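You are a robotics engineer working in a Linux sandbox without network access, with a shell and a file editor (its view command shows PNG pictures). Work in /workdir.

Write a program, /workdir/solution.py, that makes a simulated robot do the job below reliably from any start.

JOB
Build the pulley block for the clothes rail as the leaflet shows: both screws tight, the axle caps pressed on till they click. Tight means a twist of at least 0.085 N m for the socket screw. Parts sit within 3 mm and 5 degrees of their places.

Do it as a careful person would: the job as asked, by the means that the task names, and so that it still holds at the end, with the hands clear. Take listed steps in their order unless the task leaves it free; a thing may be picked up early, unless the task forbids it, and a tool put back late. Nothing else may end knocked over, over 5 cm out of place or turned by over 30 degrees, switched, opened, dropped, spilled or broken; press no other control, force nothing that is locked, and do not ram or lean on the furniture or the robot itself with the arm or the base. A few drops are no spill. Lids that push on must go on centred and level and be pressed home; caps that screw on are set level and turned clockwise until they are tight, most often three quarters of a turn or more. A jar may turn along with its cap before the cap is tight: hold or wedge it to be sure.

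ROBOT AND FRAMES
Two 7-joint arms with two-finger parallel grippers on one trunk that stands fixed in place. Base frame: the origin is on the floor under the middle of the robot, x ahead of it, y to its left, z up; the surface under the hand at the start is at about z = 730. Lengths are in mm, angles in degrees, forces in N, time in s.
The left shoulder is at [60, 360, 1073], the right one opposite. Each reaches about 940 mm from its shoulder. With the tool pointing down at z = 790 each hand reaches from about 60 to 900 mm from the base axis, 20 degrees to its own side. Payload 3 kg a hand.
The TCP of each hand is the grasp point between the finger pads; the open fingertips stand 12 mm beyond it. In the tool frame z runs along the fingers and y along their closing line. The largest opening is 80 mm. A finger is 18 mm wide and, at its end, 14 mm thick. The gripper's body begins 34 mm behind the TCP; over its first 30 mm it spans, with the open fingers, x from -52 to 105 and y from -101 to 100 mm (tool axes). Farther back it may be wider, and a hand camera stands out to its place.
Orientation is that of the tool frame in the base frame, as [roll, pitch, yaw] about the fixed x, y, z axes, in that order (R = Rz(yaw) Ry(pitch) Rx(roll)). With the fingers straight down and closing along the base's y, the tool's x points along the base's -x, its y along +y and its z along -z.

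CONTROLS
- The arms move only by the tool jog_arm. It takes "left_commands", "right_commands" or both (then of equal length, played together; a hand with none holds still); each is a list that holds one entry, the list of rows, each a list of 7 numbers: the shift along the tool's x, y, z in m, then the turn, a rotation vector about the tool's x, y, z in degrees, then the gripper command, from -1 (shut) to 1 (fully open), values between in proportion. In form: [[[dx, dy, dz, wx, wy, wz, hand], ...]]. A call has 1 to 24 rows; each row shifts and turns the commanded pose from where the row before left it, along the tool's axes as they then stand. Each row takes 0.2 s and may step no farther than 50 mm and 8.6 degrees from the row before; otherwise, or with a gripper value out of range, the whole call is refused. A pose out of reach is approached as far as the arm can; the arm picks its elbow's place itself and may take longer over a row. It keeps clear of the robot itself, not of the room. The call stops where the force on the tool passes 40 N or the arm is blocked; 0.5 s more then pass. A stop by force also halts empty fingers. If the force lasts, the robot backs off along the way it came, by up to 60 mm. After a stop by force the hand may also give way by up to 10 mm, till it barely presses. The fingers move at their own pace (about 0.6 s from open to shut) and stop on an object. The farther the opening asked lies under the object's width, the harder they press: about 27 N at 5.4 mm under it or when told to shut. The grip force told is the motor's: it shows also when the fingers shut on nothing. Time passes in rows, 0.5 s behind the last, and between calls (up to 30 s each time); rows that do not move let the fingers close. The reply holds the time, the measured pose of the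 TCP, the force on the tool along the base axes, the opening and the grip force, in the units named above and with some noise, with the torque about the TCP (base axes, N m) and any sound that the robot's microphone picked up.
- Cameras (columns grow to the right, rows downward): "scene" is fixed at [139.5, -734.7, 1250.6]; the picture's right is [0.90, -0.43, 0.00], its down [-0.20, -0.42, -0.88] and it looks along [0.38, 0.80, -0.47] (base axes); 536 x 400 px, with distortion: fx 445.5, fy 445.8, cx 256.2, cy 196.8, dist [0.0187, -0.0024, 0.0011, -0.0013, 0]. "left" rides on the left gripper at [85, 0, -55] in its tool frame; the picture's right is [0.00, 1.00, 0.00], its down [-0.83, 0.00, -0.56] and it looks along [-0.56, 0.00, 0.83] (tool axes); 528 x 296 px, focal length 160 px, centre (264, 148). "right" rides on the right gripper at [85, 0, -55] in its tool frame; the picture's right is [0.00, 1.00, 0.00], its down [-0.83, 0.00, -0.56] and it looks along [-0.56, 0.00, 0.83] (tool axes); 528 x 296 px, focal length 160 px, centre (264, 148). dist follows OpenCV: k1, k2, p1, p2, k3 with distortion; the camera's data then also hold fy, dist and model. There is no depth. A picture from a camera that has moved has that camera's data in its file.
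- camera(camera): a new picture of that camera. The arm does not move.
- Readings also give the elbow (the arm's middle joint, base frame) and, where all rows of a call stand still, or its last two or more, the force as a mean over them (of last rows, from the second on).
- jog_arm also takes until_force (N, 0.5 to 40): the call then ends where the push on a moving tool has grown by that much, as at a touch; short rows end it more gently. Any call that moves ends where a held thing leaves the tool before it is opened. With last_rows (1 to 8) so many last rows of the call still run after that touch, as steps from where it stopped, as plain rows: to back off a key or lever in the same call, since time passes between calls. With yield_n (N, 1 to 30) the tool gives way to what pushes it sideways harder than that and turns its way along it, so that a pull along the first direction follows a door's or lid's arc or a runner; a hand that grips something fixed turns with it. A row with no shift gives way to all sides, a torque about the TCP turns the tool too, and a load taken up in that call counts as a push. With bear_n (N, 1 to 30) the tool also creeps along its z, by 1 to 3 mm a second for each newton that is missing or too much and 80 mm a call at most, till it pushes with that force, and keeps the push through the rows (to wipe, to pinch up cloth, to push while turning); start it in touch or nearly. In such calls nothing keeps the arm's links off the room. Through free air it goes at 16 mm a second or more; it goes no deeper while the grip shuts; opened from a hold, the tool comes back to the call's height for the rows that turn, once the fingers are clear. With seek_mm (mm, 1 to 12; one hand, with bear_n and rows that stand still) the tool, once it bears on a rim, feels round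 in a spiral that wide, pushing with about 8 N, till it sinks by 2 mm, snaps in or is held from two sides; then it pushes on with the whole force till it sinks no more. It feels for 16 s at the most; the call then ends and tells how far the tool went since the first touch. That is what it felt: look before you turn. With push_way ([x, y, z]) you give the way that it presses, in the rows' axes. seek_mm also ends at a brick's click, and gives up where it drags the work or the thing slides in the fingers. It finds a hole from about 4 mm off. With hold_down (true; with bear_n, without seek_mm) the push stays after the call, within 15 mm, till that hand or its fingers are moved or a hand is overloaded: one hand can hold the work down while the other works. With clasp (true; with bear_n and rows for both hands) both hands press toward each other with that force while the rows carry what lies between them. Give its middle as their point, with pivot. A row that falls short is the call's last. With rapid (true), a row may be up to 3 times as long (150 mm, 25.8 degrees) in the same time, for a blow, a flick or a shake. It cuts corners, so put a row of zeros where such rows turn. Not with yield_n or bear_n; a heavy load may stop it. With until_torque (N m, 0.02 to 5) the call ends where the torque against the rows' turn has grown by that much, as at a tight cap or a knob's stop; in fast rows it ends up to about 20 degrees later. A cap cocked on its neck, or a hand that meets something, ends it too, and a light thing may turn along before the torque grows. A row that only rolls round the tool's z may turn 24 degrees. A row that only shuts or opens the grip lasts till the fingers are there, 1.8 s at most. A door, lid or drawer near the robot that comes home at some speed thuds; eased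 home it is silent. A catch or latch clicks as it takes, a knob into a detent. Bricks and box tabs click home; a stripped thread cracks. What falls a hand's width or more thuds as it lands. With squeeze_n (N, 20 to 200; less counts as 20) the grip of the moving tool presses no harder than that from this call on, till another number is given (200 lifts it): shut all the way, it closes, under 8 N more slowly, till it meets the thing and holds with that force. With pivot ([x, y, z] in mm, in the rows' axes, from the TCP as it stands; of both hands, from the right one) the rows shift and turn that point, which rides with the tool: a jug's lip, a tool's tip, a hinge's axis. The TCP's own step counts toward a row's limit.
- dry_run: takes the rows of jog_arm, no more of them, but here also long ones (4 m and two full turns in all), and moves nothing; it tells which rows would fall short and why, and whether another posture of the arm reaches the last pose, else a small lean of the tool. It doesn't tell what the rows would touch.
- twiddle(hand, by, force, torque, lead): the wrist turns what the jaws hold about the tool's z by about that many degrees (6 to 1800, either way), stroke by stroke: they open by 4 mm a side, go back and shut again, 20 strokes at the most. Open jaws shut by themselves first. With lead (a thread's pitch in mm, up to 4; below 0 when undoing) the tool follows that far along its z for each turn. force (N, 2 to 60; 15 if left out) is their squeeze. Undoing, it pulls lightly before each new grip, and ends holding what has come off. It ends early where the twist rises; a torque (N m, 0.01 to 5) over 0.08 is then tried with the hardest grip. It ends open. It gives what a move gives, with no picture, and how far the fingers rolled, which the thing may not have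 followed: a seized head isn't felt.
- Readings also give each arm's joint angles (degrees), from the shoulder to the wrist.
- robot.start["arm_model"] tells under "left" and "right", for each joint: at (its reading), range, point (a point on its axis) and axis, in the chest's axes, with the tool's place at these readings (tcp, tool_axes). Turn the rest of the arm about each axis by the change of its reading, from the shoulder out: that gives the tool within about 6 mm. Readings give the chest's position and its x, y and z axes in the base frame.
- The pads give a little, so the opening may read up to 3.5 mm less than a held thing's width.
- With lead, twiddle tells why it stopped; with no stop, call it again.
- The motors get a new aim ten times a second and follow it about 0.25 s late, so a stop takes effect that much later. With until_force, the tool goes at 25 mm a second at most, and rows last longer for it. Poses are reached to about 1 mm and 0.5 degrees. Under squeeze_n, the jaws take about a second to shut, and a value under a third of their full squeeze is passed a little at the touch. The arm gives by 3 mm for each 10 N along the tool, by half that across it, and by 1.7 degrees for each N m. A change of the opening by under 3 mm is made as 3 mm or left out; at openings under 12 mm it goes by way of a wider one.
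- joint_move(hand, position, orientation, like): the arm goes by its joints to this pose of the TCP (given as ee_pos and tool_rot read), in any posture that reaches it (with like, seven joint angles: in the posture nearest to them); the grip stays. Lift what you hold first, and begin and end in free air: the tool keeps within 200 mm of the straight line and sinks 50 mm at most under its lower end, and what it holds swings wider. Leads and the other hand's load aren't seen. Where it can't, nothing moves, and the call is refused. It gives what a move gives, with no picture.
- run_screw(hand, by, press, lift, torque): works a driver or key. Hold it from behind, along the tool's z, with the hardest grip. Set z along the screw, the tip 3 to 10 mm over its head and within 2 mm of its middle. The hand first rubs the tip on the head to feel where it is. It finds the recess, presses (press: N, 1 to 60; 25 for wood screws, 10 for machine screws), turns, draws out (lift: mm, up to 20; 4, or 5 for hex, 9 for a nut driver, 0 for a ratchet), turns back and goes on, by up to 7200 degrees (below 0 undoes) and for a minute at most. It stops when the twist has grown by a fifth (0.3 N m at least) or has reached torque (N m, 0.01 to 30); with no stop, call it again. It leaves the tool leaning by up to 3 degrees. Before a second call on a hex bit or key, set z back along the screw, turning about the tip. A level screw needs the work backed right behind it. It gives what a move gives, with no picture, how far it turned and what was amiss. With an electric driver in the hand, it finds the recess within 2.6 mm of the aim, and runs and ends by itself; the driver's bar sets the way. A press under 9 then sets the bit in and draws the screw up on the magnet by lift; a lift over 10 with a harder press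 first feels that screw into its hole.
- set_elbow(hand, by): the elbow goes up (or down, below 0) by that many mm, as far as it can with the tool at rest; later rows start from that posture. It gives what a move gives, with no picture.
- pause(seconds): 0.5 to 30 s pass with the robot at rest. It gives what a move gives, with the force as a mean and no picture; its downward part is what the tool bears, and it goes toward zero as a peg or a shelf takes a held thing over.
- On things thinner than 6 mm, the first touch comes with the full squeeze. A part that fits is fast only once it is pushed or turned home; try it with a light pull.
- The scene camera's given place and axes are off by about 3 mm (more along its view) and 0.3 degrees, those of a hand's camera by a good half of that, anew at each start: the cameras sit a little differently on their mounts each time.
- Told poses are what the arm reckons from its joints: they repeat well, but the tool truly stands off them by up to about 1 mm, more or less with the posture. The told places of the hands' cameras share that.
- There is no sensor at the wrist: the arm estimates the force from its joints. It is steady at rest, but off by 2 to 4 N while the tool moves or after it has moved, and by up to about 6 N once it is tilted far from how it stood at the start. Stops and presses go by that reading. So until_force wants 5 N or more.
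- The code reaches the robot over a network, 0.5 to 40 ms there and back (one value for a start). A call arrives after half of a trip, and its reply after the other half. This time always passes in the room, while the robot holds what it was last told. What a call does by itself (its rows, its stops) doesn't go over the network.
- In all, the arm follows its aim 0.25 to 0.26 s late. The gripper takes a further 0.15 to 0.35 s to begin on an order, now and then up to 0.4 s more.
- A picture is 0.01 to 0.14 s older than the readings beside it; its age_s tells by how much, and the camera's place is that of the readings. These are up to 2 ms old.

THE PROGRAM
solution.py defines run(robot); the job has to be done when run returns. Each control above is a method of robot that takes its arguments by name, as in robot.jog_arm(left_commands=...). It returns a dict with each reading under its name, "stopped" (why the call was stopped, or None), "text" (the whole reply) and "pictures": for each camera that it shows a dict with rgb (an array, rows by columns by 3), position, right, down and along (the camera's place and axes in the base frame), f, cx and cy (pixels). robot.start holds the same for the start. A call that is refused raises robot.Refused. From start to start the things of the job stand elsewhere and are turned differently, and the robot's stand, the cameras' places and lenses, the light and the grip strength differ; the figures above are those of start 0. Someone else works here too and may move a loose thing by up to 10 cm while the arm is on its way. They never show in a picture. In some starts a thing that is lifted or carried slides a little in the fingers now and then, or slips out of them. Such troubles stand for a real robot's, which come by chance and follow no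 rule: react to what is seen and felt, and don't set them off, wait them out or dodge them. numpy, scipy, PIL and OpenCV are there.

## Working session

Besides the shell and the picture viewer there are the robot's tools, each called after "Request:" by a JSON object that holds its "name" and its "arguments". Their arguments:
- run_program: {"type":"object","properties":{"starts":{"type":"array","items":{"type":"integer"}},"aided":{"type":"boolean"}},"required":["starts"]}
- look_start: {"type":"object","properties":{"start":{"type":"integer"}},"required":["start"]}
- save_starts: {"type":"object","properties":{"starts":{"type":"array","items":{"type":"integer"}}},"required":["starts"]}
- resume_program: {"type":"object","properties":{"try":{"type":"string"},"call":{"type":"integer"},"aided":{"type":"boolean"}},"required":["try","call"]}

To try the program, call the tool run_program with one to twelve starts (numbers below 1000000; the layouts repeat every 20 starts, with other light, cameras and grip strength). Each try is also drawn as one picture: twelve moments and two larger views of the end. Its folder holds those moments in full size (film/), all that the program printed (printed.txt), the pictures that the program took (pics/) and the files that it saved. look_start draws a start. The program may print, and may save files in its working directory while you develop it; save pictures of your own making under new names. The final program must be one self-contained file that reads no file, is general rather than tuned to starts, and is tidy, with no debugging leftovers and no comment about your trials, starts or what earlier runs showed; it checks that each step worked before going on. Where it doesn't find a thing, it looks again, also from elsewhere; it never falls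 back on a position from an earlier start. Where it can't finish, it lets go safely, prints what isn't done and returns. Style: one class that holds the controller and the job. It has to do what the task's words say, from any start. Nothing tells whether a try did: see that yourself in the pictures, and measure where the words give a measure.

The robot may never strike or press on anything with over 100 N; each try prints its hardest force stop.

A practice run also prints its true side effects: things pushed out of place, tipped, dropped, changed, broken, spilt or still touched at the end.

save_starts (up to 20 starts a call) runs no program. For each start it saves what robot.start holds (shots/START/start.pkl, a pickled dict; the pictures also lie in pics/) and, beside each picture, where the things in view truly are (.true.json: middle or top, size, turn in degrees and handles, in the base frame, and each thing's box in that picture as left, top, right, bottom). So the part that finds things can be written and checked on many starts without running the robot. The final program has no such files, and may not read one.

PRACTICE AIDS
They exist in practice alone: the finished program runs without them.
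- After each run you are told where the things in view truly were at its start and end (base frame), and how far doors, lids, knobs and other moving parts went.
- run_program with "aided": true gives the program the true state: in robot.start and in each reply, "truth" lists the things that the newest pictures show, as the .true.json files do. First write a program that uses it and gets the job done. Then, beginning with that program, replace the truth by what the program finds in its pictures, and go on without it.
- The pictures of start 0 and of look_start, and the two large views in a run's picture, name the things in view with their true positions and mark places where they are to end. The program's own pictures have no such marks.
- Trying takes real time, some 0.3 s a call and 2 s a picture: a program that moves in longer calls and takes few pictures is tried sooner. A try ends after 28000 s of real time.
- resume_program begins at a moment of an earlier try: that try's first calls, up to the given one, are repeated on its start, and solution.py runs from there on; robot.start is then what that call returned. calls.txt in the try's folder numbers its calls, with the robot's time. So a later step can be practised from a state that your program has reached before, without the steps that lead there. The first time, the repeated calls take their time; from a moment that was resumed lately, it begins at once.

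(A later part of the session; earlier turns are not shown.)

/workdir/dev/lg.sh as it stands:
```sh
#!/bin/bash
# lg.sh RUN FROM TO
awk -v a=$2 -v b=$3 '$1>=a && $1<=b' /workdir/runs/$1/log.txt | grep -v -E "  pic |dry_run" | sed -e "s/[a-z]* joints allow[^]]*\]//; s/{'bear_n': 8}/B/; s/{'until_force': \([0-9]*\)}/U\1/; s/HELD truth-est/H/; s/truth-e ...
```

Request:
{"name": "run_program", "arguments": {"starts": [216,217,218,219,220,221,222,223,224,225,226,227], "aided": true}}

```text
start 216: the program ran to its end; ended at 1248 s after 756 calls; force stops 0; side effects: none; picture: runs/030_start216/film.png
truly, at the start (base frame, mm): upper cheek middle [573.0, -49.0, 758.0], turned -90.0 degrees; axle middle [395.0, 115.0, 769.0], turned -90.0 degrees; flanged bush middle [294.0, -57.0, 751.0], turned -65.0 degrees; large sheave middle [580.0, 257.0, 744.0], turned 126.0 degrees; axle middle [450.0, 115.0, 769.0], turned -90.0 degrees; flanged bush middle [331.0, 106.0, 751.0], turned -30.0 degrees; small sheave middle [565.0, 179.0, 749.0], turned -124.0 degrees; hanging eye middle [335.0, 181.0, 753.0], turned -5.0 degrees; spacer middle [435.0, 262.0, 740.0], turned -3.0 degrees; axle cap middle [372.0, -185.0, 748.0], turned -47.0 degrees; socket screw middle [445.0, -215.0, 769.0], turned -90.0 degrees; axle cap middle [393.0, -146.0, 748.0], turned -122.0 degrees; socket screw middle [495.0, -215.0, 769.0], turned -90.0 degrees; hex screwdriver middle [540.0, -305.0, 815.0], turned -90.0 degrees; pulley leaflet middle [776.0, -161.0, 863.0], turned -83.0 degrees; lower cheek middle [475.0, -49.0, 748.0], turned -90.0 degrees
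truly, at the end (base frame, mm): upper cheek middle [477.0, -48.0, 783.0], turned -87.0 degrees; axle middle [478.0, -76.0, 775.0], turned -80.0 degrees; large sheave middle [475.0, -26.0, 768.0], turned -8.0 degrees; axle middle [475.0, -26.0, 774.0], turned -88.0 degrees; small sheave middle [477.0, -76.0, 769.0], turned -119.0 degrees; hanging eye middle [470.0, 35.0, 764.0], turned -87.0 degrees; spacer middle [479.0, -116.0, 768.0], turned -91.0 degrees; axle cap middle [372.0, -185.0, 748.0], turned -47.0 degrees; axle cap middle [393.0, -146.0, 748.0], turned -122.0 degrees
drill small sheave spacer flanged bush axle cap hex screwdriver
Trying to fit the flanged bush: DRILL the flanged bush slipped
Trying to fit the hanging eye: the hanging eye is not in its seat
Trying to fit the hanging eye: the hanging eye is no longer where it was
Trying to fit the hanging eye: the hanging eye does not go into its seat
Trying to fit the spacer: DRILL the spacer slipped
Trying to tighten a screw: DRILL the hex screwdriver slipped
Trying to tighten a screw: the hex screwdriver slipped from the fingers
Trying to tighten a screw: the driver missed the socket
Trying to tighten a screw: the hex screwdriver does not go into its seat
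Trying to tighten a screw: the hex screwdriver slipped from the fingers
Trying to tighten a screw: the driver missed the socket
Trying to tighten a screw: the driver missed the socket
Trying to tighten a screw: the hex screwdriver does not go into its seat
Trying to tighten a screw: the hex screwdriver slipped from the fingers
Not done: tighten a screw; put the screwdriver back; set an axle cap on; press an axle cap home; set an axle cap on; press an axle cap home

start 217: the program ran to its end; ended at 1424 s after 881 calls; force stops 0; side effects: none; picture: runs/030_start217/film.png
truly, at the start (base frame, mm): upper cheek middle [573.0, -49.0, 758.0], turned -90.0 degrees; axle middle [395.0, 115.0, 769.0], turned -90.0 degrees; flanged bush middle [338.0, 37.0, 751.0], turned 24.0 degrees; large sheave middle [578.0, 256.0, 745.0], turned 159.0 degrees; axle middle [450.0, 115.0, 769.0], turned -90.0 degrees; flanged bush middle [473.0, 263.0, 739.0], turned -143.0 degrees; small sheave middle [580.0, -212.0, 749.0], turned 102.0 degrees; hanging eye middle [278.0, -14.0, 753.0], turned -92.0 degrees; spacer middle [425.0, -169.0, 753.0], turned 39.0 degrees; axle cap middle [333.0, -43.0, 748.0], turned -73.0 degrees; socket screw middle [445.0, -215.0, 769.0], turned -90.0 degrees; axle cap middle [336.0, -224.0, 748.0], turned -44.0 degrees; socket screw middle [495.0, -215.0, 769.0], turned -90.0 degrees; hex screwdriver middle [540.0, -305.0, 815.0], turned -90.0 degrees; lower cheek middle [475.0, -49.0, 748.0], turned -90.0 degrees; pulley board middle [445.0, -50.0, 760.0], turned -90.0 degrees
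truly, at the end (base frame, mm): upper cheek middle [476.0, -49.0, 778.0], turned -91.0 degrees; axle middle [475.0, -76.0, 769.0], turned -89.0 degrees; flanged bush middle [476.0, -26.0, 763.0], turned 23.0 degrees; large sheave middle [476.0, -26.0, 763.0], turned 122.0 degrees; axle middle [476.0, -26.0, 769.0], turned -80.0 degrees; small sheave middle [475.0, -76.0, 763.0], turned 147.0 degrees; hanging eye middle [477.0, 36.0, 761.0], turned -91.0 degrees; spacer middle [474.0, -115.0, 761.0], turned -166.0 degrees; axle cap middle [475.0, -76.0, 791.0], turned -73.0 degrees; socket screw middle [474.0, -116.0, 767.0], turned 72.0 degrees; axle cap middle [476.0, -26.0, 792.0], turned -44.0 degrees; socket screw middle [476.0, 20.0, 767.0], turned 66.0 degrees; hex screwdriver middle [540.0, -305.0, 815.0], turned 45.0 degrees
drill small sheave spacer hanging eye hanging eye hex screwdriver
Trying to fit the small sheave: DRILL the small sheave slipped
Trying to fit the hanging eye: DRILL the hanging eye slipped
Trying to fit the hanging eye: the hanging eye does not go into its seat
Trying to fit the hanging eye: DRILL the hanging eye slipped
Trying to fit the spacer: DRILL the spacer slipped
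Trying to tighten a screw: DRILL the hex screwdriver slipped
Trying to tighten a screw: the driver missed the socket
Trying to tighten a screw: the driver missed the socket
Trying to tighten a screw: the driver missed the socket
Trying to tighten a screw: the driver missed the socket
Trying to tighten a screw: the driver missed the socket
Trying to tighten a screw: the driver missed the socket
Trying to tighten a screw: the driver missed the socket
Trying to tighten a screw: the driver missed the socket
Trying to tighten a screw: the driver missed the socket
The pulley block is built.

start 218: the program ran to its end; ended at 1032 s after 467 calls; force stops 3, the hardest at 40 N; side effects: none; picture: runs/030_start218/film.png
truly, at the start (base frame, mm): upper cheek middle [673.0, 51.0, 758.0], turned -90.0 degrees; axle middle [495.0, 215.0, 769.0], turned -90.0 degrees; flanged bush middle [529.0, 366.0, 739.0], turned 32.0 degrees; large sheave middle [714.0, 361.0, 744.0], turned -59.0 degrees; axle middle [550.0, 215.0, 769.0], turned -90.0 degrees; flanged bush middle [449.0, 365.0, 739.0], turned 1.0 degrees; small sheave middle [691.0, 260.0, 749.0], turned 73.0 degrees; hanging eye middle [419.0, 109.0, 753.0], turned 123.0 degrees; spacer middle [493.0, -276.0, 741.0], turned 0.0 degrees; axle cap middle [407.0, -19.0, 748.0], turned 29.0 degrees; socket screw middle [545.0, -115.0, 769.0], turned -90.0 degrees; axle cap middle [495.0, -148.0, 748.0], turned 61.0 degrees; socket screw middle [595.0, -115.0, 769.0], turned -90.0 degrees; hex screwdriver middle [640.0, -205.0, 815.0], turned -90.0 degrees; lower cheek middle [575.0, 51.0, 748.0], turned -90.0 degrees; pulley board middle [545.0, 50.0, 760.0], turned -90.0 degrees
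truly, at the end (base frame, mm): upper cheek middle [575.0, 52.0, 778.0], turned -89.0 degrees; axle middle [576.0, 25.0, 769.0], turned -78.0 degrees; large sheave middle [576.0, 74.0, 763.0], turned -90.0 degrees; axle middle [576.0, 75.0, 769.0], turned -92.0 degrees; small sheave middle [577.0, 25.0, 763.0], turned 29.0 degrees; hanging eye middle [575.0, 136.0, 761.0], turned -89.0 degrees; spacer middle [576.0, -15.0, 761.0], turned 20.0 degrees; axle cap middle [407.0, -19.0, 748.0], turned 29.0 degrees; socket screw middle [576.0, -15.0, 772.0], turned -89.0 degrees; axle cap middle [495.0, -148.0, 748.0], turned 61.0 degrees; socket screw middle [575.0, 121.0, 767.0], turned 79.0 degrees; hex screwdriver middle [640.0, -205.0, 815.0], turned -90.0 degrees
drill hex screwdriver hanging eye axle cap flanged bush flanged bush
Trying to fit the hanging eye: DRILL the hanging eye slipped
Trying to run a screw in: the head is not down yet
Trying to run a screw in: the head is not down yet
Trying to run a screw in: the hand was stopped in a stroke
Trying to run a screw in: the hand was stopped in a stroke
Trying to run a screw in: the head is not down yet
Trying to run a screw in: the hand was stopped in a stroke
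Trying to run a screw in: the head is not down yet
Trying to run a screw in: the head is not down yet
Trying to run a screw in: the head is not down yet
Not done: run a screw in; run a screw in; tighten a screw; tighten a screw; put the screwdriver back; set an axle cap on; press an axle cap home; set an axle cap on; press an axle cap home

start 219: the program ran to its end; ended at 944 s after 571 calls; force stops 0; side effects: none; picture: runs/030_start219/film.png
truly, at the start (base frame, mm): upper cheek middle [573.0, 51.0, 758.0], turned -90.0 degrees; axle middle [395.0, 215.0, 769.0], turned -90.0 degrees; flanged bush middle [481.0, 251.0, 751.0], turned 18.0 degrees; large sheave middle [561.0, 348.0, 747.0], turned 15.0 degrees; axle middle [450.0, 215.0, 769.0], turned -90.0 degrees; flanged bush middle [294.0, 84.0, 751.0], turned -95.0 degrees; small sheave middle [561.0, 193.0, 749.0], turned 144.0 degrees; hanging eye middle [321.0, 152.0, 753.0], turned 32.0 degrees; spacer middle [447.0, 176.0, 753.0], turned 166.0 degrees; axle cap middle [421.0, 67.0, 748.0], turned 49.0 degrees; socket screw middle [445.0, -115.0, 769.0], turned -90.0 degrees; axle cap middle [327.0, -188.0, 748.0], turned -112.0 degrees; socket screw middle [495.0, -115.0, 769.0], turned -90.0 degrees; hex screwdriver middle [540.0, -205.0, 815.0], turned -90.0 degrees; lower cheek middle [475.0, 51.0, 748.0], turned -90.0 degrees; pulley board middle [445.0, 50.0, 760.0], turned -90.0 degrees
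truly, at the end (base frame, mm): upper cheek middle [476.0, 51.0, 778.0], turned -90.0 degrees; large sheave middle [476.0, 74.0, 763.0], turned -80.0 degrees; hanging eye middle [476.0, 136.0, 761.0], turned -90.0 degrees; spacer middle [476.0, -16.0, 761.0], turned 109.0 degrees; axle cap middle [476.0, 24.0, 791.0], turned -12.0 degrees; socket screw middle [476.0, -16.0, 767.0], turned -102.0 degrees; axle cap middle [476.0, 74.0, 791.0], turned -112.0 degrees; socket screw middle [476.0, 120.0, 767.0], turned 65.0 degrees; hex screwdriver middle [540.0, -203.0, 815.0], turned -90.0 degrees
drill socket screw axle flanged bush axle cap spacer
Trying to fit the axle: DRILL the axle slipped
Trying to fit the spacer: DRILL the spacer slipped
Trying to fit the spacer: the spacer does not go into its seat
Trying to insert a screw: DRILL the socket screw slipped
Trying to set an axle cap on: DRILL the axle cap slipped
The pulley block is built.

start 220: the program ran to its end; ended at 790 s after 461 calls; force stops 0; side effects: none; picture: runs/030_start220/film.png
truly, at the start (base frame, mm): upper cheek middle [573.0, 1.0, 758.0], turned -90.0 degrees; axle middle [395.0, 165.0, 769.0], turned -90.0 degrees; flanged bush middle [277.0, 128.0, 751.0], turned 54.0 degrees; large sheave middle [606.0, 285.0, 749.0], turned -171.0 degrees; axle middle [450.0, 165.0, 769.0], turned -90.0 degrees; flanged bush middle [376.0, -12.0, 751.0], turned 100.0 degrees; small sheave middle [585.0, 192.0, 749.0], turned 137.0 degrees; hanging eye middle [471.0, 339.0, 741.0], turned -49.0 degrees; spacer middle [364.0, -314.0, 741.0], turned 142.0 degrees; axle cap middle [306.0, -115.0, 748.0], turned -177.0 degrees; socket screw middle [445.0, -165.0, 769.0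], turned -90.0 degrees; axle cap middle [483.0, -209.0, 748.0], turned 33.0 degrees; socket screw middle [495.0, -165.0, 769.0], turned -90.0 degrees; hex screwdriver middle [540.0, -255.0, 815.0], turned -90.0 degrees; pulley leaflet middle [768.0, -40.0, 863.0], turned -86.0 degrees; lower cheek middle [475.0, 1.0, 748.0], turned -90.0 degrees
truly, at the end (base frame, mm): upper cheek middle [475.0, 2.0, 778.0], turned -90.0 degrees; axle middle [475.0, -25.0, 769.0], turned -79.0 degrees; flanged bush middle [475.0, -25.0, 763.0], turned 37.0 degrees; large sheave middle [475.0, 25.0, 763.0], turned 144.0 degrees; axle middle [475.0, 25.0, 769.0], turned -80.0 degrees; flanged bush middle [475.0, 25.0, 763.0], turned 96.0 degrees; small sheave middle [475.0, -25.0, 763.0], turned 89.0 degrees; hanging eye middle [476.0, 86.0, 761.0], turned -91.0 degrees; spacer middle [475.0, -66.0, 761.0], turned 162.0 degrees; axle cap middle [475.0, -25.0, 791.0], turned -176.0 degrees; axle cap middle [475.0, 25.0, 792.0], turned 33.0 degrees; socket screw middle [476.0, 70.0, 767.0], turned 73.0 degrees; hex screwdriver middle [540.0, -253.0, 815.0], turned -90.0 degrees
drill spacer axle socket screw flanged bush hanging eye
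Trying to fit the axle: DRILL the axle slipped
Trying to fit the flanged bush: DRILL the flanged bush slipped
Trying to fit the hanging eye: DRILL the hanging eye slipped
Trying to fit the spacer: DRILL the spacer slipped
Trying to insert a screw: DRILL the socket screw slipped
The pulley block is built.

start 221: the program ran to its end; ended at 1034 s after 634 calls; force stops 1, the hardest at 40 N; side effects: none; picture: runs/030_start221/film.png
truly, at the start (base frame, mm): upper cheek middle [573.0, 1.0, 758.0], turned -90.0 degrees; axle middle [395.0, 165.0, 769.0], turned -90.0 degrees; flanged bush middle [376.0, 312.0, 739.0], turned 106.0 degrees; large sheave middle [607.0, 289.0, 749.0], turned -106.0 degrees; axle middle [450.0, 165.0, 769.0], turned -90.0 degrees; flanged bush middle [302.0, 29.0, 751.0], turned -95.0 degrees; small sheave middle [524.0, 324.0, 737.0], turned -62.0 degrees; hanging eye middle [304.0, 122.0, 753.0], turned -144.0 degrees; spacer middle [305.0, -99.0, 753.0], turned 123.0 degrees; axle cap middle [381.0, -210.0, 748.0], turned 69.0 degrees; socket screw middle [445.0, -165.0, 769.0], turned -90.0 degrees; axle cap middle [461.0, -346.0, 736.0], turned -120.0 degrees; socket screw middle [495.0, -165.0, 769.0], turned -90.0 degrees; hex screwdriver middle [540.0, -255.0, 815.0], turned -90.0 degrees; lower cheek middle [475.0, 1.0, 748.0], turned -90.0 degrees; pulley leaflet middle [771.0, -23.0, 863.0], turned -85.0 degrees
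truly, at the end (base frame, mm): upper cheek middle [476.0, 1.0, 778.0], turned -90.0 degrees; axle middle [475.0, -26.0, 769.0], turned -89.0 degrees; large sheave middle [475.0, 23.0, 763.0], turned -151.0 degrees; axle middle [475.0, 24.0, 769.0], turned -179.0 degrees; small sheave middle [475.0, -26.0, 763.0], turned -64.0 degrees; hanging eye middle [474.0, 85.0, 761.0], turned -91.0 degrees; spacer middle [475.0, -67.0, 761.0], turned 123.0 degrees; axle cap middle [381.0, -210.0, 748.0], turned 69.0 degrees; socket screw middle [445.0, -165.0, 769.0], turned -90.0 degrees; axle cap middle [461.0, -346.0, 736.0], turned -120.0 degrees; socket screw middle [356.0, 58.0, 746.0], turned -103.0 degrees; hex screwdriver middle [540.0, -255.0, 815.0], turned -90.0 degrees
drill axle axle cap axle cap axle socket screw
Trying to fit the axle: DRILL the axle slipped
Trying to fit the axle: DRILL the axle slipped
Trying to insert a screw: DRILL the socket screw slipped
Trying to insert a screw: the hand finds no room at the socket screw
Trying to insert a screw: the hand met something on its way down
Trying to insert a screw: the hand finds no room at the socket screw
Trying to insert a screw: the hand met something on its way down
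Trying to insert a screw: the hand finds no room at the socket screw
Trying to insert a screw: the hand finds no room at the socket screw
Trying to insert a screw: the hand met something on its way down
Trying to insert a screw: the hand met something on its way down
Not done: insert a screw; insert a screw; run a screw in; run a screw in; tighten a screw; tighten a screw; put the screwdriver back; set an axle cap on; press an axle cap home; set an axle cap on; press an axle cap home

start 222: the program ran to its end; ended at 871 s after 506 calls; force stops 0; side effects: none; picture: runs/030_start222/film.png
truly, at the start (base frame, mm): upper cheek middle [573.0, -49.0, 758.0], turned -90.0 degrees; axle middle [395.0, 115.0, 769.0], turned -90.0 degrees; flanged bush middle [274.0, 46.0, 751.0], turned -74.0 degrees; large sheave middle [568.0, 109.0, 749.0], turned 171.0 degrees; axle middle [450.0, 115.0, 769.0], turned -90.0 degrees; flanged bush middle [417.0, 182.0, 751.0], turned 142.0 degrees; small sheave middle [610.0, 182.0, 749.0], turned 125.0 degrees; hanging eye middle [298.0, -100.0, 753.0], turned 65.0 degrees; spacer middle [307.0, -291.0, 753.0], turned 124.0 degrees; axle cap middle [379.0, -403.0, 736.0], turned 23.0 degrees; socket screw middle [445.0, -215.0, 769.0], turned -90.0 degrees; axle cap middle [444.0, -391.0, 736.0], turned -114.0 degrees; socket screw middle [495.0, -215.0, 769.0], turned -90.0 degrees; hex screwdriver middle [540.0, -305.0, 815.0], turned -90.0 degrees; lower cheek middle [475.0, -49.0, 748.0], turned -90.0 degrees; pulley board middle [445.0, -50.0, 760.0], turned -90.0 degrees
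truly, at the end (base frame, mm): upper cheek middle [476.0, -49.0, 778.0], turned -91.0 degrees; axle middle [475.0, -75.0, 769.0], turned -34.0 degrees; large sheave middle [476.0, -25.0, 763.0], turned 161.0 degrees; small sheave middle [475.0, -75.0, 763.0], turned 66.0 degrees; hanging eye middle [477.0, 36.0, 761.0], turned -91.0 degrees; spacer middle [474.0, -115.0, 761.0], turned 103.0 degrees; axle cap middle [476.0, -25.0, 791.0], turned -6.0 degrees; socket screw middle [474.0, -115.0, 767.0], turned 68.0 degrees; axle cap middle [475.0, -75.0, 791.0], turned -95.0 degrees; hex screwdriver middle [540.0, -307.0, 815.0], turned -90.0 degrees
drill axle cap socket screw axle cap small sheave flanged bush
Trying to fit the flanged bush: DRILL the flanged bush slipped
Trying to tighten a screw: the hex screwdriver slipped from the fingers
Trying to set an axle cap on: DRILL the axle cap slipped
Trying to set an axle cap on: DRILL the axle cap slipped
The pulley block is built.

start 223: the program ran to its end; ended at 1661 s after 956 calls; force stops 2, the hardest at 40 N; side effects: none; picture: runs/030_start223/film.png
truly, at the start (base frame, mm): upper cheek middle [573.0, 51.0, 758.0], turned -90.0 degrees; axle middle [395.0, 215.0, 769.0], turned -90.0 degrees; flanged bush middle [452.0, 392.0, 739.0], turned -77.0 degrees; large sheave middle [512.0, 306.0, 749.0], turned -34.0 degrees; axle middle [450.0, 215.0, 769.0], turned -90.0 degrees; flanged bush middle [296.0, 228.0, 751.0], turned 62.0 degrees; small sheave middle [593.0, 310.0, 749.0], turned -176.0 degrees; hanging eye middle [318.0, -23.0, 753.0], turned -77.0 degrees; spacer middle [352.0, -117.0, 753.0], turned 75.0 degrees; axle cap middle [491.0, -159.0, 748.0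], turned -12.0 degrees; socket screw middle [445.0, -115.0, 769.0], turned -90.0 degrees; axle cap middle [308.0, -237.0, 748.0], turned -119.0 degrees; socket screw middle [495.0, -115.0, 769.0], turned -90.0 degrees; hex screwdriver middle [540.0, -205.0, 815.0], turned -90.0 degrees; pulley leaflet middle [783.0, 45.0, 863.0], turned -84.0 degrees; lower cheek middle [475.0, 51.0, 748.0], turned -90.0 degrees
truly, at the end (base frame, mm): upper cheek middle [475.0, 51.0, 778.0], turned -90.0 degrees; large sheave middle [475.0, 75.0, 763.0], turned -20.0 degrees; axle middle [475.0, 75.0, 769.0], turned -79.0 degrees; small sheave middle [475.0, 24.0, 763.0], turned 134.0 degrees; hanging eye middle [476.0, 136.0, 761.0], turned -90.0 degrees; spacer middle [474.0, -15.0, 761.0], turned 69.0 degrees; axle cap middle [475.0, 74.0, 792.0], turned -12.0 degrees; socket screw middle [474.0, -16.0, 767.0], turned 66.0 degrees; axle cap middle [475.0, 24.0, 791.0], turned -105.0 degrees; socket screw middle [476.0, 120.0, 767.0], turned 136.0 degrees; hex screwdriver middle [540.0, -204.0, 815.0], turned -89.0 degrees
drill axle socket screw hanging eye flanged bush large sheave
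Trying to fit the axle: DRILL the axle slipped
Trying to fit the flanged bush: DRILL the flanged bush slipped
Trying to fit the large sheave: DRILL the large sheave slipped
Trying to fit the hanging eye: DRILL the hanging eye slipped
Trying to insert a screw: DRILL the socket screw slipped
Trying to insert a screw: the hand met something on its way down
Trying to insert a screw: the hand met something on its way down
Trying to insert a screw: the fingers closed to 0 mm on the socket screw
Trying to insert a screw: the fingers closed to 0 mm on the socket screw
Trying to insert a screw: the left hand did not get through
Trying to insert a screw: the socket screw slipped from the fingers
The pulley block is built.

start 224: the program ran to its end; ended at 1279 s after 730 calls; force stops 0; side effects: none; picture: runs/030_start224/film.png
truly, at the start (base frame, mm): upper cheek middle [673.0, -99.0, 758.0], turned -90.0 degrees; axle middle [495.0, 65.0, 769.0], turned -90.0 degrees; flanged bush middle [424.0, 128.0, 751.0], turned 23.0 degrees; large sheave middle [598.0, 224.0, 737.0], turned -99.0 degrees; axle middle [550.0, 65.0, 769.0], turned -90.0 degrees; flanged bush middle [372.0, -65.0, 751.0], turned 38.0 degrees; small sheave middle [660.0, 33.0, 749.0], turned -130.0 degrees; hanging eye middle [452.0, -94.0, 753.0], turned 34.0 degrees; spacer middle [539.0, 213.0, 740.0], turned 0.0 degrees; axle cap middle [426.0, -318.0, 748.0], turned -143.0 degrees; socket screw middle [545.0, -265.0, 769.0], turned -90.0 degrees; axle cap middle [431.0, -236.0, 748.0], turned 12.0 degrees; socket screw middle [595.0, -265.0, 769.0], turned -90.0 degrees; hex screwdriver middle [640.0, -355.0, 815.0], turned -90.0 degrees; lower cheek middle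 [575.0, -99.0, 748.0], turned -90.0 degrees; pulley board middle [545.0, -100.0, 760.0], turned -90.0 degrees
truly, at the end (base frame, mm): upper cheek middle [575.0, -99.0, 778.0], turned -91.0 degrees; axle middle [575.0, -126.0, 769.0], turned -124.0 degrees; flanged bush middle [575.0, -126.0, 763.0], turned 23.0 degrees; large sheave middle [575.0, -76.0, 763.0], turned -58.0 degrees; axle middle [575.0, -76.0, 769.0], turned -93.0 degrees; flanged bush middle [575.0, -76.0, 763.0], turned 38.0 degrees; small sheave middle [575.0, -126.0, 763.0], turned -128.0 degrees; hanging eye middle [577.0, -15.0, 761.0], turned -91.0 degrees; spacer middle [575.0, -166.0, 761.0], turned -177.0 degrees; axle cap middle [575.0, -76.0, 791.0], turned -144.0 degrees; socket screw middle [574.0, -166.0, 767.0], turned 61.0 degrees; axle cap middle [575.0, -126.0, 791.0], turned 11.0 degrees; socket screw middle [576.0, -30.0, 767.0], turned 114.0 degrees; hex screwdriver middle [641.0, -353.0, 815.0], turned -89.0 degrees
drill hanging eye hanging eye axle upper cheek hex screwdriver
Trying to fit the axle: DRILL the axle slipped
Trying to fit the axle: the fingers closed to 0 mm on the axle
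Trying to fit the large sheave: the large sheave slipped from the fingers
Trying to fit the upper cheek: DRILL the upper cheek slipped
Trying to tighten a screw: DRILL the hex screwdriver slipped
Trying to tighten a screw: the driver missed the socket
The pulley block is built.

start 225: the program ran to its end; ended at 883 s after 516 calls; force stops 0; side effects: none; picture: runs/030_start225/film.png
truly, at the start (base frame, mm): upper cheek middle [723.0, 51.0, 758.0], turned -90.0 degrees; axle middle [545.0, 215.0, 769.0], turned -90.0 degrees; flanged bush middle [441.0, 158.0, 751.0], turned -95.0 degrees; large sheave middle [697.0, 346.0, 747.0], turned 101.0 degrees; axle middle [600.0, 215.0, 769.0], turned -90.0 degrees; flanged bush middle [501.0, 369.0, 739.0], turned 2.0 degrees; small sheave middle [738.0, 181.0, 749.0], turned -108.0 degrees; hanging eye middle [607.0, -209.0, 753.0], turned 155.0 degrees; spacer middle [453.0, 286.0, 753.0], turned 47.0 degrees; axle cap middle [489.0, -233.0, 748.0], turned -86.0 degrees; socket screw middle [595.0, -115.0, 769.0], turned -90.0 degrees; axle cap middle [433.0, -18.0, 748.0], turned 48.0 degrees; socket screw middle [645.0, -115.0, 769.0], turned -90.0 degrees; hex screwdriver middle [690.0, -205.0, 815.0], turned -90.0 degrees; lower cheek middle [625.0, 51.0, 748.0], turned -90.0 degrees; pulley board middle [595.0, 50.0, 760.0], turned -90.0 degrees
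truly, at the end (base frame, mm): upper cheek middle [626.0, 50.0, 778.0], turned -91.0 degrees; axle middle [625.0, 23.0, 769.0], turned -95.0 degrees; large sheave middle [626.0, 73.0, 763.0], turned 66.0 degrees; axle middle [626.0, 73.0, 769.0], turned -102.0 degrees; small sheave middle [625.0, 23.0, 763.0], turned 23.0 degrees; hanging eye middle [626.0, 135.0, 761.0], turned -91.0 degrees; axle cap middle [626.0, 73.0, 791.0], turned -87.0 degrees; socket screw middle [625.0, -16.0, 767.0], turned 59.0 degrees; axle cap middle [625.0, 23.0, 791.0], turned 47.0 degrees; socket screw middle [626.0, 120.0, 767.0], turned 67.0 degrees
drill small sheave flanged bush hanging eye large sheave axle
Trying to fit the axle: DRILL the axle slipped
Trying to fit the large sheave: DRILL the large sheave slipped
Trying to fit the small sheave: DRILL the small sheave slipped
Trying to fit the hanging eye: DRILL the hanging eye slipped
The pulley block is built.

start 226: the program ran to its end; ended at 1184 s after 700 calls; force stops 0; side effects: none; picture: runs/030_start226/film.png
truly, at the start (base frame, mm): upper cheek middle [623.0, 1.0, 758.0], turned -90.0 degrees; axle middle [445.0, 165.0, 769.0], turned -90.0 degrees; flanged bush middle [451.0, 84.0, 751.0], turned -167.0 degrees; large sheave middle [576.0, 271.0, 749.0], turned 47.0 degrees; axle middle [500.0, 165.0, 769.0], turned -90.0 degrees; flanged bush middle [462.0, 263.0, 751.0], turned -100.0 degrees; small sheave middle [666.0, 297.0, 747.0], turned 106.0 degrees; hanging eye middle [372.0, 62.0, 753.0], turned 139.0 degrees; spacer middle [332.0, -218.0, 753.0], turned 157.0 degrees; axle cap middle [400.0, -217.0, 748.0], turned 50.0 degrees; socket screw middle [495.0,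 -165.0, 769.0], turned -90.0 degrees; axle cap middle [352.0, -65.0, 748.0], turned -16.0 degrees; socket screw middle [545.0, -165.0, 769.0], turned -90.0 degrees; hex screwdriver middle [590.0, -255.0, 815.0], turned -90.0 degrees; pulley leaflet middle [818.0, -15.0, 863.0], turned -94.0 degrees; lower cheek middle [525.0, 1.0, 748.0], turned -90.0 degrees
truly, at the end (base frame, mm): upper cheek middle [524.0, 1.0, 778.0], turned -89.0 degrees; axle middle [524.0, -27.0, 769.0], turned -90.0 degrees; large sheave middle [524.0, 24.0, 763.0], turned 32.0 degrees; axle middle [524.0, 24.0, 769.0], turned -88.0 degrees; small sheave middle [525.0, -27.0, 763.0], turned 101.0 degrees; hanging eye middle [524.0, 85.0, 761.0], turned -90.0 degrees; spacer middle [524.0, -67.0, 761.0], turned 172.0 degrees; axle cap middle [400.0, -217.0, 748.0], turned 50.0 degrees; socket screw middle [495.0, -165.0, 769.0], turned -90.0 degrees; axle cap middle [352.0, -65.0, 748.0], turned -16.0 degrees; socket screw middle [528.0, 69.0, 807.0], turned -90.0 degrees; hex screwdriver middle [590.0, -255.0, 815.0], turned -90.0 degrees
drill hanging eye axle upper cheek socket screw large sheave
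Trying to fit the axle: DRILL the axle slipped
Trying to fit the hanging eye: DRILL the hanging eye slipped
Trying to fit the upper cheek: DRILL the upper cheek slipped
Trying to insert a screw: DRILL the socket screw slipped
Trying to insert a screw: the hand met something on its way down
Trying to insert a screw: the hand met something on its way down
Trying to insert a screw: the hand met something on its way down
Trying to insert a screw: the hand met something on its way down
Trying to insert a screw: the hand finds no room at the socket screw
Trying to insert a screw: the hand finds no room at the socket screw
Trying to insert a screw: the hand met something on its way down
Trying to insert a screw: the hand met something on its way down
Not done: insert a screw; insert a screw; run a screw in; run a screw in; tighten a screw; tighten a screw; put the screwdriver back; set an axle cap on; press an axle cap home; set an axle cap on; press an axle cap home

start 227: the program ran to its end; ended at 1577 s after 962 calls; force stops 0; side effects: none; picture: runs/030_start227/film.png
truly, at the start (base frame, mm): upper cheek middle [623.0, -49.0, 758.0], turned -90.0 degrees; axle middle [445.0, 115.0, 769.0], turned -90.0 degrees; flanged bush middle [358.0, 173.0, 751.0], turned 95.0 degrees; large sheave middle [587.0, 283.0, 737.0], turned 51.0 degrees; axle middle [500.0, 115.0, 769.0], turned -90.0 degrees; flanged bush middle [349.0, 93.0, 751.0], turned 91.0 degrees; small sheave middle [552.0, 115.0, 749.0], turned 18.0 degrees; hanging eye middle [387.0, 273.0, 741.0], turned 53.0 degrees; spacer middle [537.0, -282.0, 753.0], turned -38.0 degrees; axle cap middle [458.0, -120.0, 748.0], turned -139.0 degrees; socket screw middle [495.0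, -215.0, 769.0], turned -90.0 degrees; axle cap middle [410.0, -155.0, 748.0], turned 44.0 degrees; socket screw middle [545.0, -215.0, 769.0], turned -90.0 degrees; hex screwdriver middle [590.0, -305.0, 815.0], turned -90.0 degrees; lower cheek middle [525.0, -49.0, 748.0], turned -90.0 degrees; pulley board middle [495.0, -50.0, 760.0], turned -90.0 degrees
truly, at the end (base frame, mm): upper cheek middle [525.0, -49.0, 778.0], turned -90.0 degrees; axle middle [525.0, -76.0, 769.0], turned -94.0 degrees; flanged bush middle [525.0, -76.0, 763.0], turned 91.0 degrees; large sheave middle [525.0, -26.0, 763.0], turned 50.0 degrees; axle middle [525.0, -26.0, 769.0], turned 157.0 degrees; flanged bush middle [525.0, -26.0, 763.0], turned -74.0 degrees; small sheave middle [525.0, -76.0, 763.0], turned 28.0 degrees; hanging eye middle [526.0, 35.0, 761.0], turned -91.0 degrees; axle cap middle [525.0, -26.0, 791.0], turned -136.0 degrees; axle cap middle [525.0, -76.0, 791.0], turned 108.0 degrees; hex screwdriver middle [591.0, -306.0, 815.0], turned -90.0 degrees
drill hex screwdriver small sheave hanging eye flanged bush axle
Trying to fit the axle: DRILL the axle slipped
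Trying to fit the axle: the fingers closed to 0 mm on the axle
Trying to fit the flanged bush: DRILL the flanged bush slipped
Trying to fit the small sheave: DRILL the small sheave slipped
Trying to fit the hanging eye: DRILL the hanging eye slipped
Trying to fit the hanging eye: the hand met something on its way down
Trying to tighten a screw: DRILL the hex screwdriver slipped
Trying to tighten a screw: the hex screwdriver slipped from the fingers
Trying to tighten a screw: the hex screwdriver does not go into its seat
Trying to tighten a screw: the hex screwdriver slipped from the fingers
Trying to tighten a screw: the driver missed the socket
Trying to tighten a screw: the driver missed the socket
Trying to tighten a screw: the driver missed the socket
Trying to set an axle cap on: the axle cap is no longer where it was
The pulley block is built.
```

```bash
cd /workdir; grep -n -E "RUN_IN|SNAG" runs/030_start218/log.txt | cut -c1-100 | head; n=$(grep -m1 "RUN_IN" runs/030_start218/log.txt | awk '{print $1}'); dev/lg.sh 030_start218 $((n-16)) $((n+34)) 150
```

```text
356: 208  337.6 SNAG RuntimeError('DRILL the hanging eye slipped')
566: 343  536.8 RUN_IN right (0, 71, 772.5)
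582: 358  603.8 SNAG RuntimeError('the head is not down yet')
583: 358  603.8 RUN_IN right (0, 71, 772.5)
600: 374  668.5 SNAG RuntimeError('the head is not down yet')
601: 374  668.5 RUN_IN right (0, 71, 772.5)
609: 381  692.9 SNAG RuntimeError('the hand was stopped in a stroke')
610: 381  692.9 RUN_IN right (0, 71, 772.5)
619: 389  724.0 SNAG RuntimeError('the hand was stopped in a stroke')
620: 389  724.0 RUN_IN right (0, 71, 772.5)
 328 515.7 r 4 [545.4 -113.3 814.2] [74.8 -0. -0. ] F [-1.5, -0.5, 0.2] w 23.6 
 329 515.7 confirm 1 socket screw [545.1 -112.2 769.2] moved [0.1 0.9 -0.1] share 0.53 merit 2.5 T [-0.1 -2.8 -0.2] tilt 0 yaw -90
 330 516.5 r 1 [544.5 -113.9 814.5] [74.8 -0.1 -0. ] F [-1.1, -0.8, 0.2] w 23.6 
 331 518.2 r 6 U7 [545. -114.6 793.2] [74.8 -0. -0. ] F [-0.9, 0.5, 0.2] w 23.6 
 332 519.3 r 2 [545. -114.6 793.2] [74.8 -0. -0. ] F [-0.7, 0.7, 0.2] w 8.6 
 332 519.3 ways 760 ('cost 0', ([74.9, -0. , 0. ]), ([74.9, -0. , 0. ]), 'lean 0')
 332 519.3 INSERT right 
 332 519.3 SIGHT right 
 333 520.2 r 1 [544.4 -114.4 821.1] [74.8 -0. -0. ] F [0.5, 0.3, -2.3] w 8.6 H [-0.5 0.1 0.1] tilt 1 yaw -90 
 334 522.1 r 7 [573.8 -15.4 851.5] [75.2 0.1 -0. ] F [0.5, 0.6, -2.2] w 8.6 H [0.1 0.2 -0.3] tilt 1 yaw -89 
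 335 522.1 tip socket screw [-3.2 0.4] 0.52 slack inf lean 0.1 T [0.1 0.2 -0.3] tilt 1 yaw -89
 335 522.1 host [0.4 0.8 0.3]
 336 523.0 r 1 [574.6 -14.9 840.2] [75.2 0.1 -0.1] F [-0.2, -1.6, -0.2] w 8.6 H [0.3 -0.3 0. ] tilt 1 yaw -89 
 337 523.7 r 1 [574.4 -14.7 840.2] [75.2 0.1 -0. ] F [-0.1, -1.6, -0.2] w 8.6 H [-0.5 -0.5 0. ] tilt 1 yaw -89 
 338 529.0 r 24 U5 [574.4 -15.2 816.1] [75.2 0.1 -0. ] F [-0.5, -1.4, -0.2] w 8.6 H [0.5 -1. 0.1] tilt 1 yaw -89 
 339 533.9 r 22 U5 [574.4 -14.6 797.7] [75.2 0.1 -0. ] F [1.2, 1.6, 0.4] w 8.6 H [0.5 -0.6 -0.5] tilt 1 yaw -89 STOP
 340 535.0 r 2 [574.4 -14.7 797.7] [75.2 0.1 -0. ] F [1.2, 1.6, 0.2] w 18.6 
 340 535.0 CHECK_SEATED right socket screw (0, -65, 772.5)
 341 535.7 r 1 [574.2 -14.1 823.1] [75.2 0. -0. ] F [-0.1, 1.0, 0.3] w 18.6 
 342 536.8 r 3 [574.9 -15.2 822.8] [75.2 0.1 -0. ] F [-0.8, 0.4, -0.3] w 18.6 
 343 536.8 confirm 1 socket screw [574.7 -12.3 772.5] moved [0.1 2.9 0. ] share 0.50 merit 1.8 T [-0.7 -2.7 -0.5] tilt 0 yaw -89
 343 536.8 RUN_IN right (0, 71, 772.5)
 344 541.4 r 20 [574.7 120.6 816.8] [208.2 0.2 0.3] F [0.7, 1.3, -0.6] w 18.6 
 345 543.3 r 5 U7 [575.2 120.9 798.1] [208.1 0.2 0.2] F [-0.4, 0.3, 2.2] w 18.6 STOP
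 346 549.0 r 22 [574.4 121.3 798.1] [208.2 0.3 0.2] F [1.6, 1.9, -1.4] w 19.9 
 347 554.9 r 22 [574.6 120.6 798. ] [208.3 0.3 0.1] F [2.2, 1.2, 0.6] w 19.8 
 348 560.2 r 22 [574.4 120.9 797.9] [208.5 0.3 0.3] F [-0.8, 0.1, -1.5] w 19.6 
 349 566.1 r 22 [574.5 120.8 798. ] [208.7 0.1 0. ] F [1.3, -1.7, -0.2] w 19.5 
 350 571.6 r 22 [575.1 120.8 798. ] [208.3 0.3 0.2] F [0.6, 0.3, -0.3] w 20.5 
 351 577.8 r 22 [574.4 120.9 797.9] [208.7 0.2 0.1] F [0.1, 2.5, 0.3] w 20.5 
 352 583.6 r 22 [574.9 120.6 797.9] [208.2 0.1 0.1] F [-1.1, -2.0, 1.3] w 20.4 
 353 589.1 r 22 [574.6 121.5 798.2] [208.7 -0. -0.1] F [-0.4, -0.6, 1.7] w 20.4 
 354 594.6 r 22 [574.3 121.2 798. ] [208.5 0.2 0.1] F [-1.6, 1.1, 1.0] w 19.8 
 355 600.1 r 22 [574.7 120.9 798.1] [208.5 0.1 0.2] F [-1.5, 0.4, -1.6] w 20.2 
 356 600.8 r 1 [574.6 120. 808.6] [207.6 -0.1 -0.3] F [-0.7, 1.0, -0.6] w 20.2 
 357 602.1 r 2 [574.8 120.1 808.9] [207.5 0. -0. ] F [-1.0, 1.4, -0.8] w 0.0 
 358 603.8 r 6 U6 [574.8 120.4 804. ] [207.5 0. -0. ] F [-0.9, 0.8, -0.3] w 0.0 STOP
 358 603.8 SNAG RuntimeError('the head is not down yet')
 358 603.8 RUN_IN right (0, 71, 772.5)
 359 604.6 r 1 [574.8 119.8 817.7] [207.6 -0. -0. ] F [-1.9, -1.1, -1.1] w 0.0 
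 360 605.7 r 3 [574.8 121.3 817.5] [208.1 -0. 0. ] F [-1.0, -0.4, 0.0] w 20.0 
 361 607.2 r 5 U7 [574.7 121.4 798.2] [208.1 -0. 0. ] F [-1.3, 0.2, 0.0] w 20.0 
 362 612.9 r 22 [574.4 120.9 798.2] [208.7 -0.2 0.1] F [-0.4, 0.7, 0.9] w 20.1 
 363 618.7 r 22 [574.7 121.5 798. ] [208.4 -0.2 -0. ] F [1.1, -1.1, 0.2] w 20.0 
 364 624.6 r 22 [574.5 120.7 797.9] [208.5 -0.2 -0.1] F [-0.5, -0.3, -1.1] w 19.8 
 365 630.5 r 22 [574.4 121.2 797.9] [208.3 -0.1 -0. ] F [0.6, -1.3, 1.6] w 20.0 
 366 636.4 r 22 [574.8 121.4 797.9] [208.7 -0.1 0. ] F [1.2, 0.3, 0.7] w 19.7 
 367 641.7 r 22 [574.7 121. 797.9] [208.7 -0. 0.1] F [0.0, -0.2, -0.4] w 19.6 
 368 647.4 r 22 [574.8 121. 797.9] [208.7 -0.1 -0.2] F [1.2, -1.1, 0.5] w 19.8 
 369 653.5 r 22 [574.6 121.3 797.9] [208.6 -0. 0.1] F [1.1, -0.3, 0.4] w 19.8 
 370 659.1 r 22 [574.4 121.1 797.8] [209. -0. -0.] F [-0.3, -1.6, 3.1] w 19.8 
 371 664.8 r 22 [574.1 121.3 798. ] [208.8 -0.1 -0. ] F [1.0, -0.5, -1.1] w 19.6 
 372 665.6 r 1 [574.9 120.9 808.5] [207.5 -0.1 0. ] F [0.7, -1.6, -1.4] w 19.7 
 373 667.0 r 2 [574.9 120.9 808.4] [207.5 -0.1 0. ] F [0.7, -1.7, -1.5] w 0.0 
 374 668.5 r 6 U6 [575. 121. 803.8] [207.5 -0. 0. ] F [-0.7, -0.6, -0.7] w 0.0 STOP
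 374 668.5 SNAG RuntimeError('the head is not down yet')
 374 668.5 RUN_IN right (0, 71, 772.5)
 375 669.4 r 1 [574.9 120.8 817.5] [207.5 -0. -0.1] F [0.6, -0.6, -2.3] w 0.0 
 376 670.5 r 3 [574.9 120.8 817.6] [208.4 -0. 0. ] F [0.1, -1.6, -1.4] w 20.0 
 377 672.1 r 5 U7 [575.3 120.2 798. ] [208.4 -0. 0. ] F [-0.6, 1.6, 0.3] w 20.0 
```

```bash
cd /workdir; for r in runs/02[4-9]_start* runs/030_start*; do [ -f $r/log.txt ] && awk -v r=$r '/RUN_IN/{t=1} /TIGHTEN/{t=0} t && /until_force.: 6/ {match($0,/\[[-0-9. ]*\]/); split(substr($0,RSTART+1,RLENGTH-2),a," "); print a[3]}' $r/log.txt; done | sort -n | uniq -c | tr '\n' ' ' | sed 's/  */ /g'; echo; dev/lg.sh 030_start218 377 470 130 | grep -v "r 22.*w [12][90]\.[0-9] *$" | head -60
```

```text
 1 770.6 1 771.7 2 793. 1 793.3 1 793.4 1 793.5 1 793.8 2 794. 1 796.6 1 800.6 1 800.9 2 801. 1 801.1 5 801.4 2 801.5 2 801.6 2 801.7 2 801.8 11 801.9 17 802. 17 802.1 24 802.2 12 802.3 12 802.4 4 802.5 5 802.6 1 802.7 3 802.9 2 803. 1 803.8 3 803.9 1 804. 1 804.1 1 815.5 2 818.9 7 819. 1 819.1 3 819.2 2 820. 5 820.1 7 820.2 8 820.3 4 820.4 1 831.1 
 377 672.1 r 5 U7 [575.3 120.2 798. ] [208.4 -0. 0. ] F [-0.6, 1.6, 0.3] w 20.0 
 381 692.9 SNAG RuntimeError('the hand was stopped in a stroke')
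 381 692.9 RUN_IN right (0, 71, 772.5)
 382 693.6 r 1 [574.4 121.2 817.2] [-22.5 -0. 0.1] F [1.0, 0.7, -1.4] w 19.8 
 383 698.9 r 24 [575. 120.6 817.3] [161.7 0. -0.1] F [1.6, 1.4, 1.3] w 19.8 
 384 701.0 r 8 [575.2 120.7 817.3] [207.7 0.2 0.1] F [0.0, 0.9, 0.3] w 19.8 
 385 702.5 r 5 U7 [574.8 120.6 798.4] [207.6 0.2 0.1] F [0.2, 0.5, -0.9] w 19.8 
 389 724.0 SNAG RuntimeError('the hand was stopped in a stroke')
 389 724.0 RUN_IN right (0, 71, 772.5)
 390 724.7 r 1 [573.4 121. 816.6] [-9.1 -0. 0.1] F [-2.2, 1.1, -0.8] w 19.8 
 391 730.0 r 24 [574.4 120.8 817.3] [177.1 0.1 0.2] F [0.1, -0.4, 0.7] w 19.8 
 392 731.7 r 6 [574.4 121. 817.3] [208. 0.1 -0.1] F [0.2, 1.3, -1.1] w 19.8 
 393 733.3 r 5 U7 [574.6 120.5 798.1] [208. 0.1 -0.1] F [-0.6, 1.1, 1.4] w 19.8 
 404 791.8 r 1 [574.4 120.8 809.4] [207.8 -0.2 0. ] F [1.6, 0.0, -1.4] w 19.7 
 405 793.1 r 2 [574.5 120.9 809.2] [207.8 -0.2 0. ] F [1.7, -0.5, -1.2] w 0.0 
 406 794.8 r 6 U6 [574.8 120.6 804.1] [207.8 -0.2 0. ] F [0.9, -0.3, -0.2] w 0.0 
 406 794.8 SNAG RuntimeError('the head is not down yet')
 406 794.8 RUN_IN right (0, 71, 772.5)
 407 795.5 r 1 [574.4 120.2 817.2] [207.8 -0.2 0. ] F [1.0, 1.4, -0.7] w 0.0 
 408 796.6 r 3 [574.8 120.7 817.1] [207.8 0.3 -0.1] F [3.0, 3.1, -0.8] w 20.0 
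 409 798.1 r 5 U7 [574.5 121.1 797.9] [207.8 0.3 -0.1] F [1.8, 2.1, -0.1] w 20.0 
 414 824.0 SNAG RuntimeError('the hand was stopped in a stroke')
 414 824.0 RUN_IN right (0, 71, 772.5)
 415 825.2 r 1 [574.6 121.3 817.8] [-29.6 -0.1 0.1] F [-0.5, -1.0, 1.5] w 19.7 
 416 830.6 r 24 [574.3 122. 817.8] [157.7 -0.1 -0. ] F [1.6, 0.5, 0.4] w 19.7 
 417 832.9 r 9 [574.3 121.7 817.8] [207.8 0.1 0.2] F [-1.6, 0.7, -0.2] w 19.7 
 418 833.6 r 1 [575.2 120.8 817.8] [207.8 0.1 0.2] F [-1.9, 0.2, 0.4] w 19.7 
 419 835.1 r 5 U7 [574.7 121.4 798.2] [208.1 -0. -0.1] F [-1.6, 0.5, -0.3] w 19.7 
 430 893.1 r 1 [575.1 120.7 809.3] [207.7 0.3 -0.2] F [1.3, 1.0, -0.4] w 19.6 
 431 894.4 r 2 [575.1 120.8 809.4] [207.7 0.3 -0.2] F [1.2, 0.9, -0.1] w 0.0 
 432 896.0 r 6 U6 [574.7 120.8 803.9] [207.7 -0.2 -0. ] F [-0.1, -0.8, 0.2] w 0.0 
 432 896.0 SNAG RuntimeError('the head is not down yet')
 432 896.0 RUN_IN right (0, 71, 772.5)
 433 896.7 r 1 [574.4 120.2 817.2] [207.7 -0.2 -0. ] F [0.4, 0.9, 0.0] w 0.0 
 434 897.8 r 3 [575.2 120.9 817.2] [208.2 0.3 -0.1] F [0.8, -0.3, 0.7] w 20.0 
 435 899.3 r 5 U7 [574.7 120.8 798.1] [208.2 0.3 -0.1] F [-0.7, 0.9, 0.4] w 20.0 
 446 956.9 r 1 [574.5 121.1 809. ] [207.5 -0. 0.1] F [2.6, 0.6, 1.1] w 19.5 
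 447 958.3 r 2 [574.5 121. 808.9] [207.5 -0. 0.1] F [2.5, 0.5, 1.2] w 0.0 
 448 959.9 r 6 U6 [574.5 121.1 803.9] [207.5 -0. 0.1] F [1.5, 0.3, 1.3] w 0.0 
 448 959.9 SNAG RuntimeError('the head is not down yet')
 448 959.9 RUN_IN right (0, 71, 772.5)
 449 960.6 r 1 [574.2 120.8 817.5] [208. -0. 0.1] F [1.3, 0.1, -0.8] w 0.0 
 450 961.8 r 3 [574.2 120.9 817.6] [208. -0. 0.1] F [1.2, 0.0, -0.8] w 20.0 
 451 963.3 r 5 U7 [574.8 120. 798. ] [208. -0.1 -0.3] F [0.1, 0.6, -0.1] w 20.0 
 462 1021.2 r 1 [574.4 120.6 808.8] [207.8 0.3 -0.1] F [1.3, 1.7, -0.4] w 19.6 
 463 1022.5 r 2 [575.1 120. 808.8] [207.8 0.3 -0.1] F [1.1, 1.0, -0.1] w 0.0 
 464 1024.2 r 6 U6 [575.3 119.8 803.9] [207.8 -0.2 0. ] F [2.3, 1.3, 1.3] w 0.0 
 464 1024.2 SNAG RuntimeError('the head is not down yet')
 465 1024.9 r 1 [574.6 120.2 817.1] [207.8 -0.2 0. ] F [0.9, 1.1, 0.0] w 0.0 
 466 1030.2 r 24 [355.6 -385.4 985. ] [23. -0.2 -0.1] F [1.8, -0.4, 0.5] w 0.0 
 467 1031.8 r 5 [328.3 -449.3 999.4] [-0.2 -0.2 0.2] F [2.5, 0.8, -0.5] w 0.0 
 467 1031.8 END cpu 51
```

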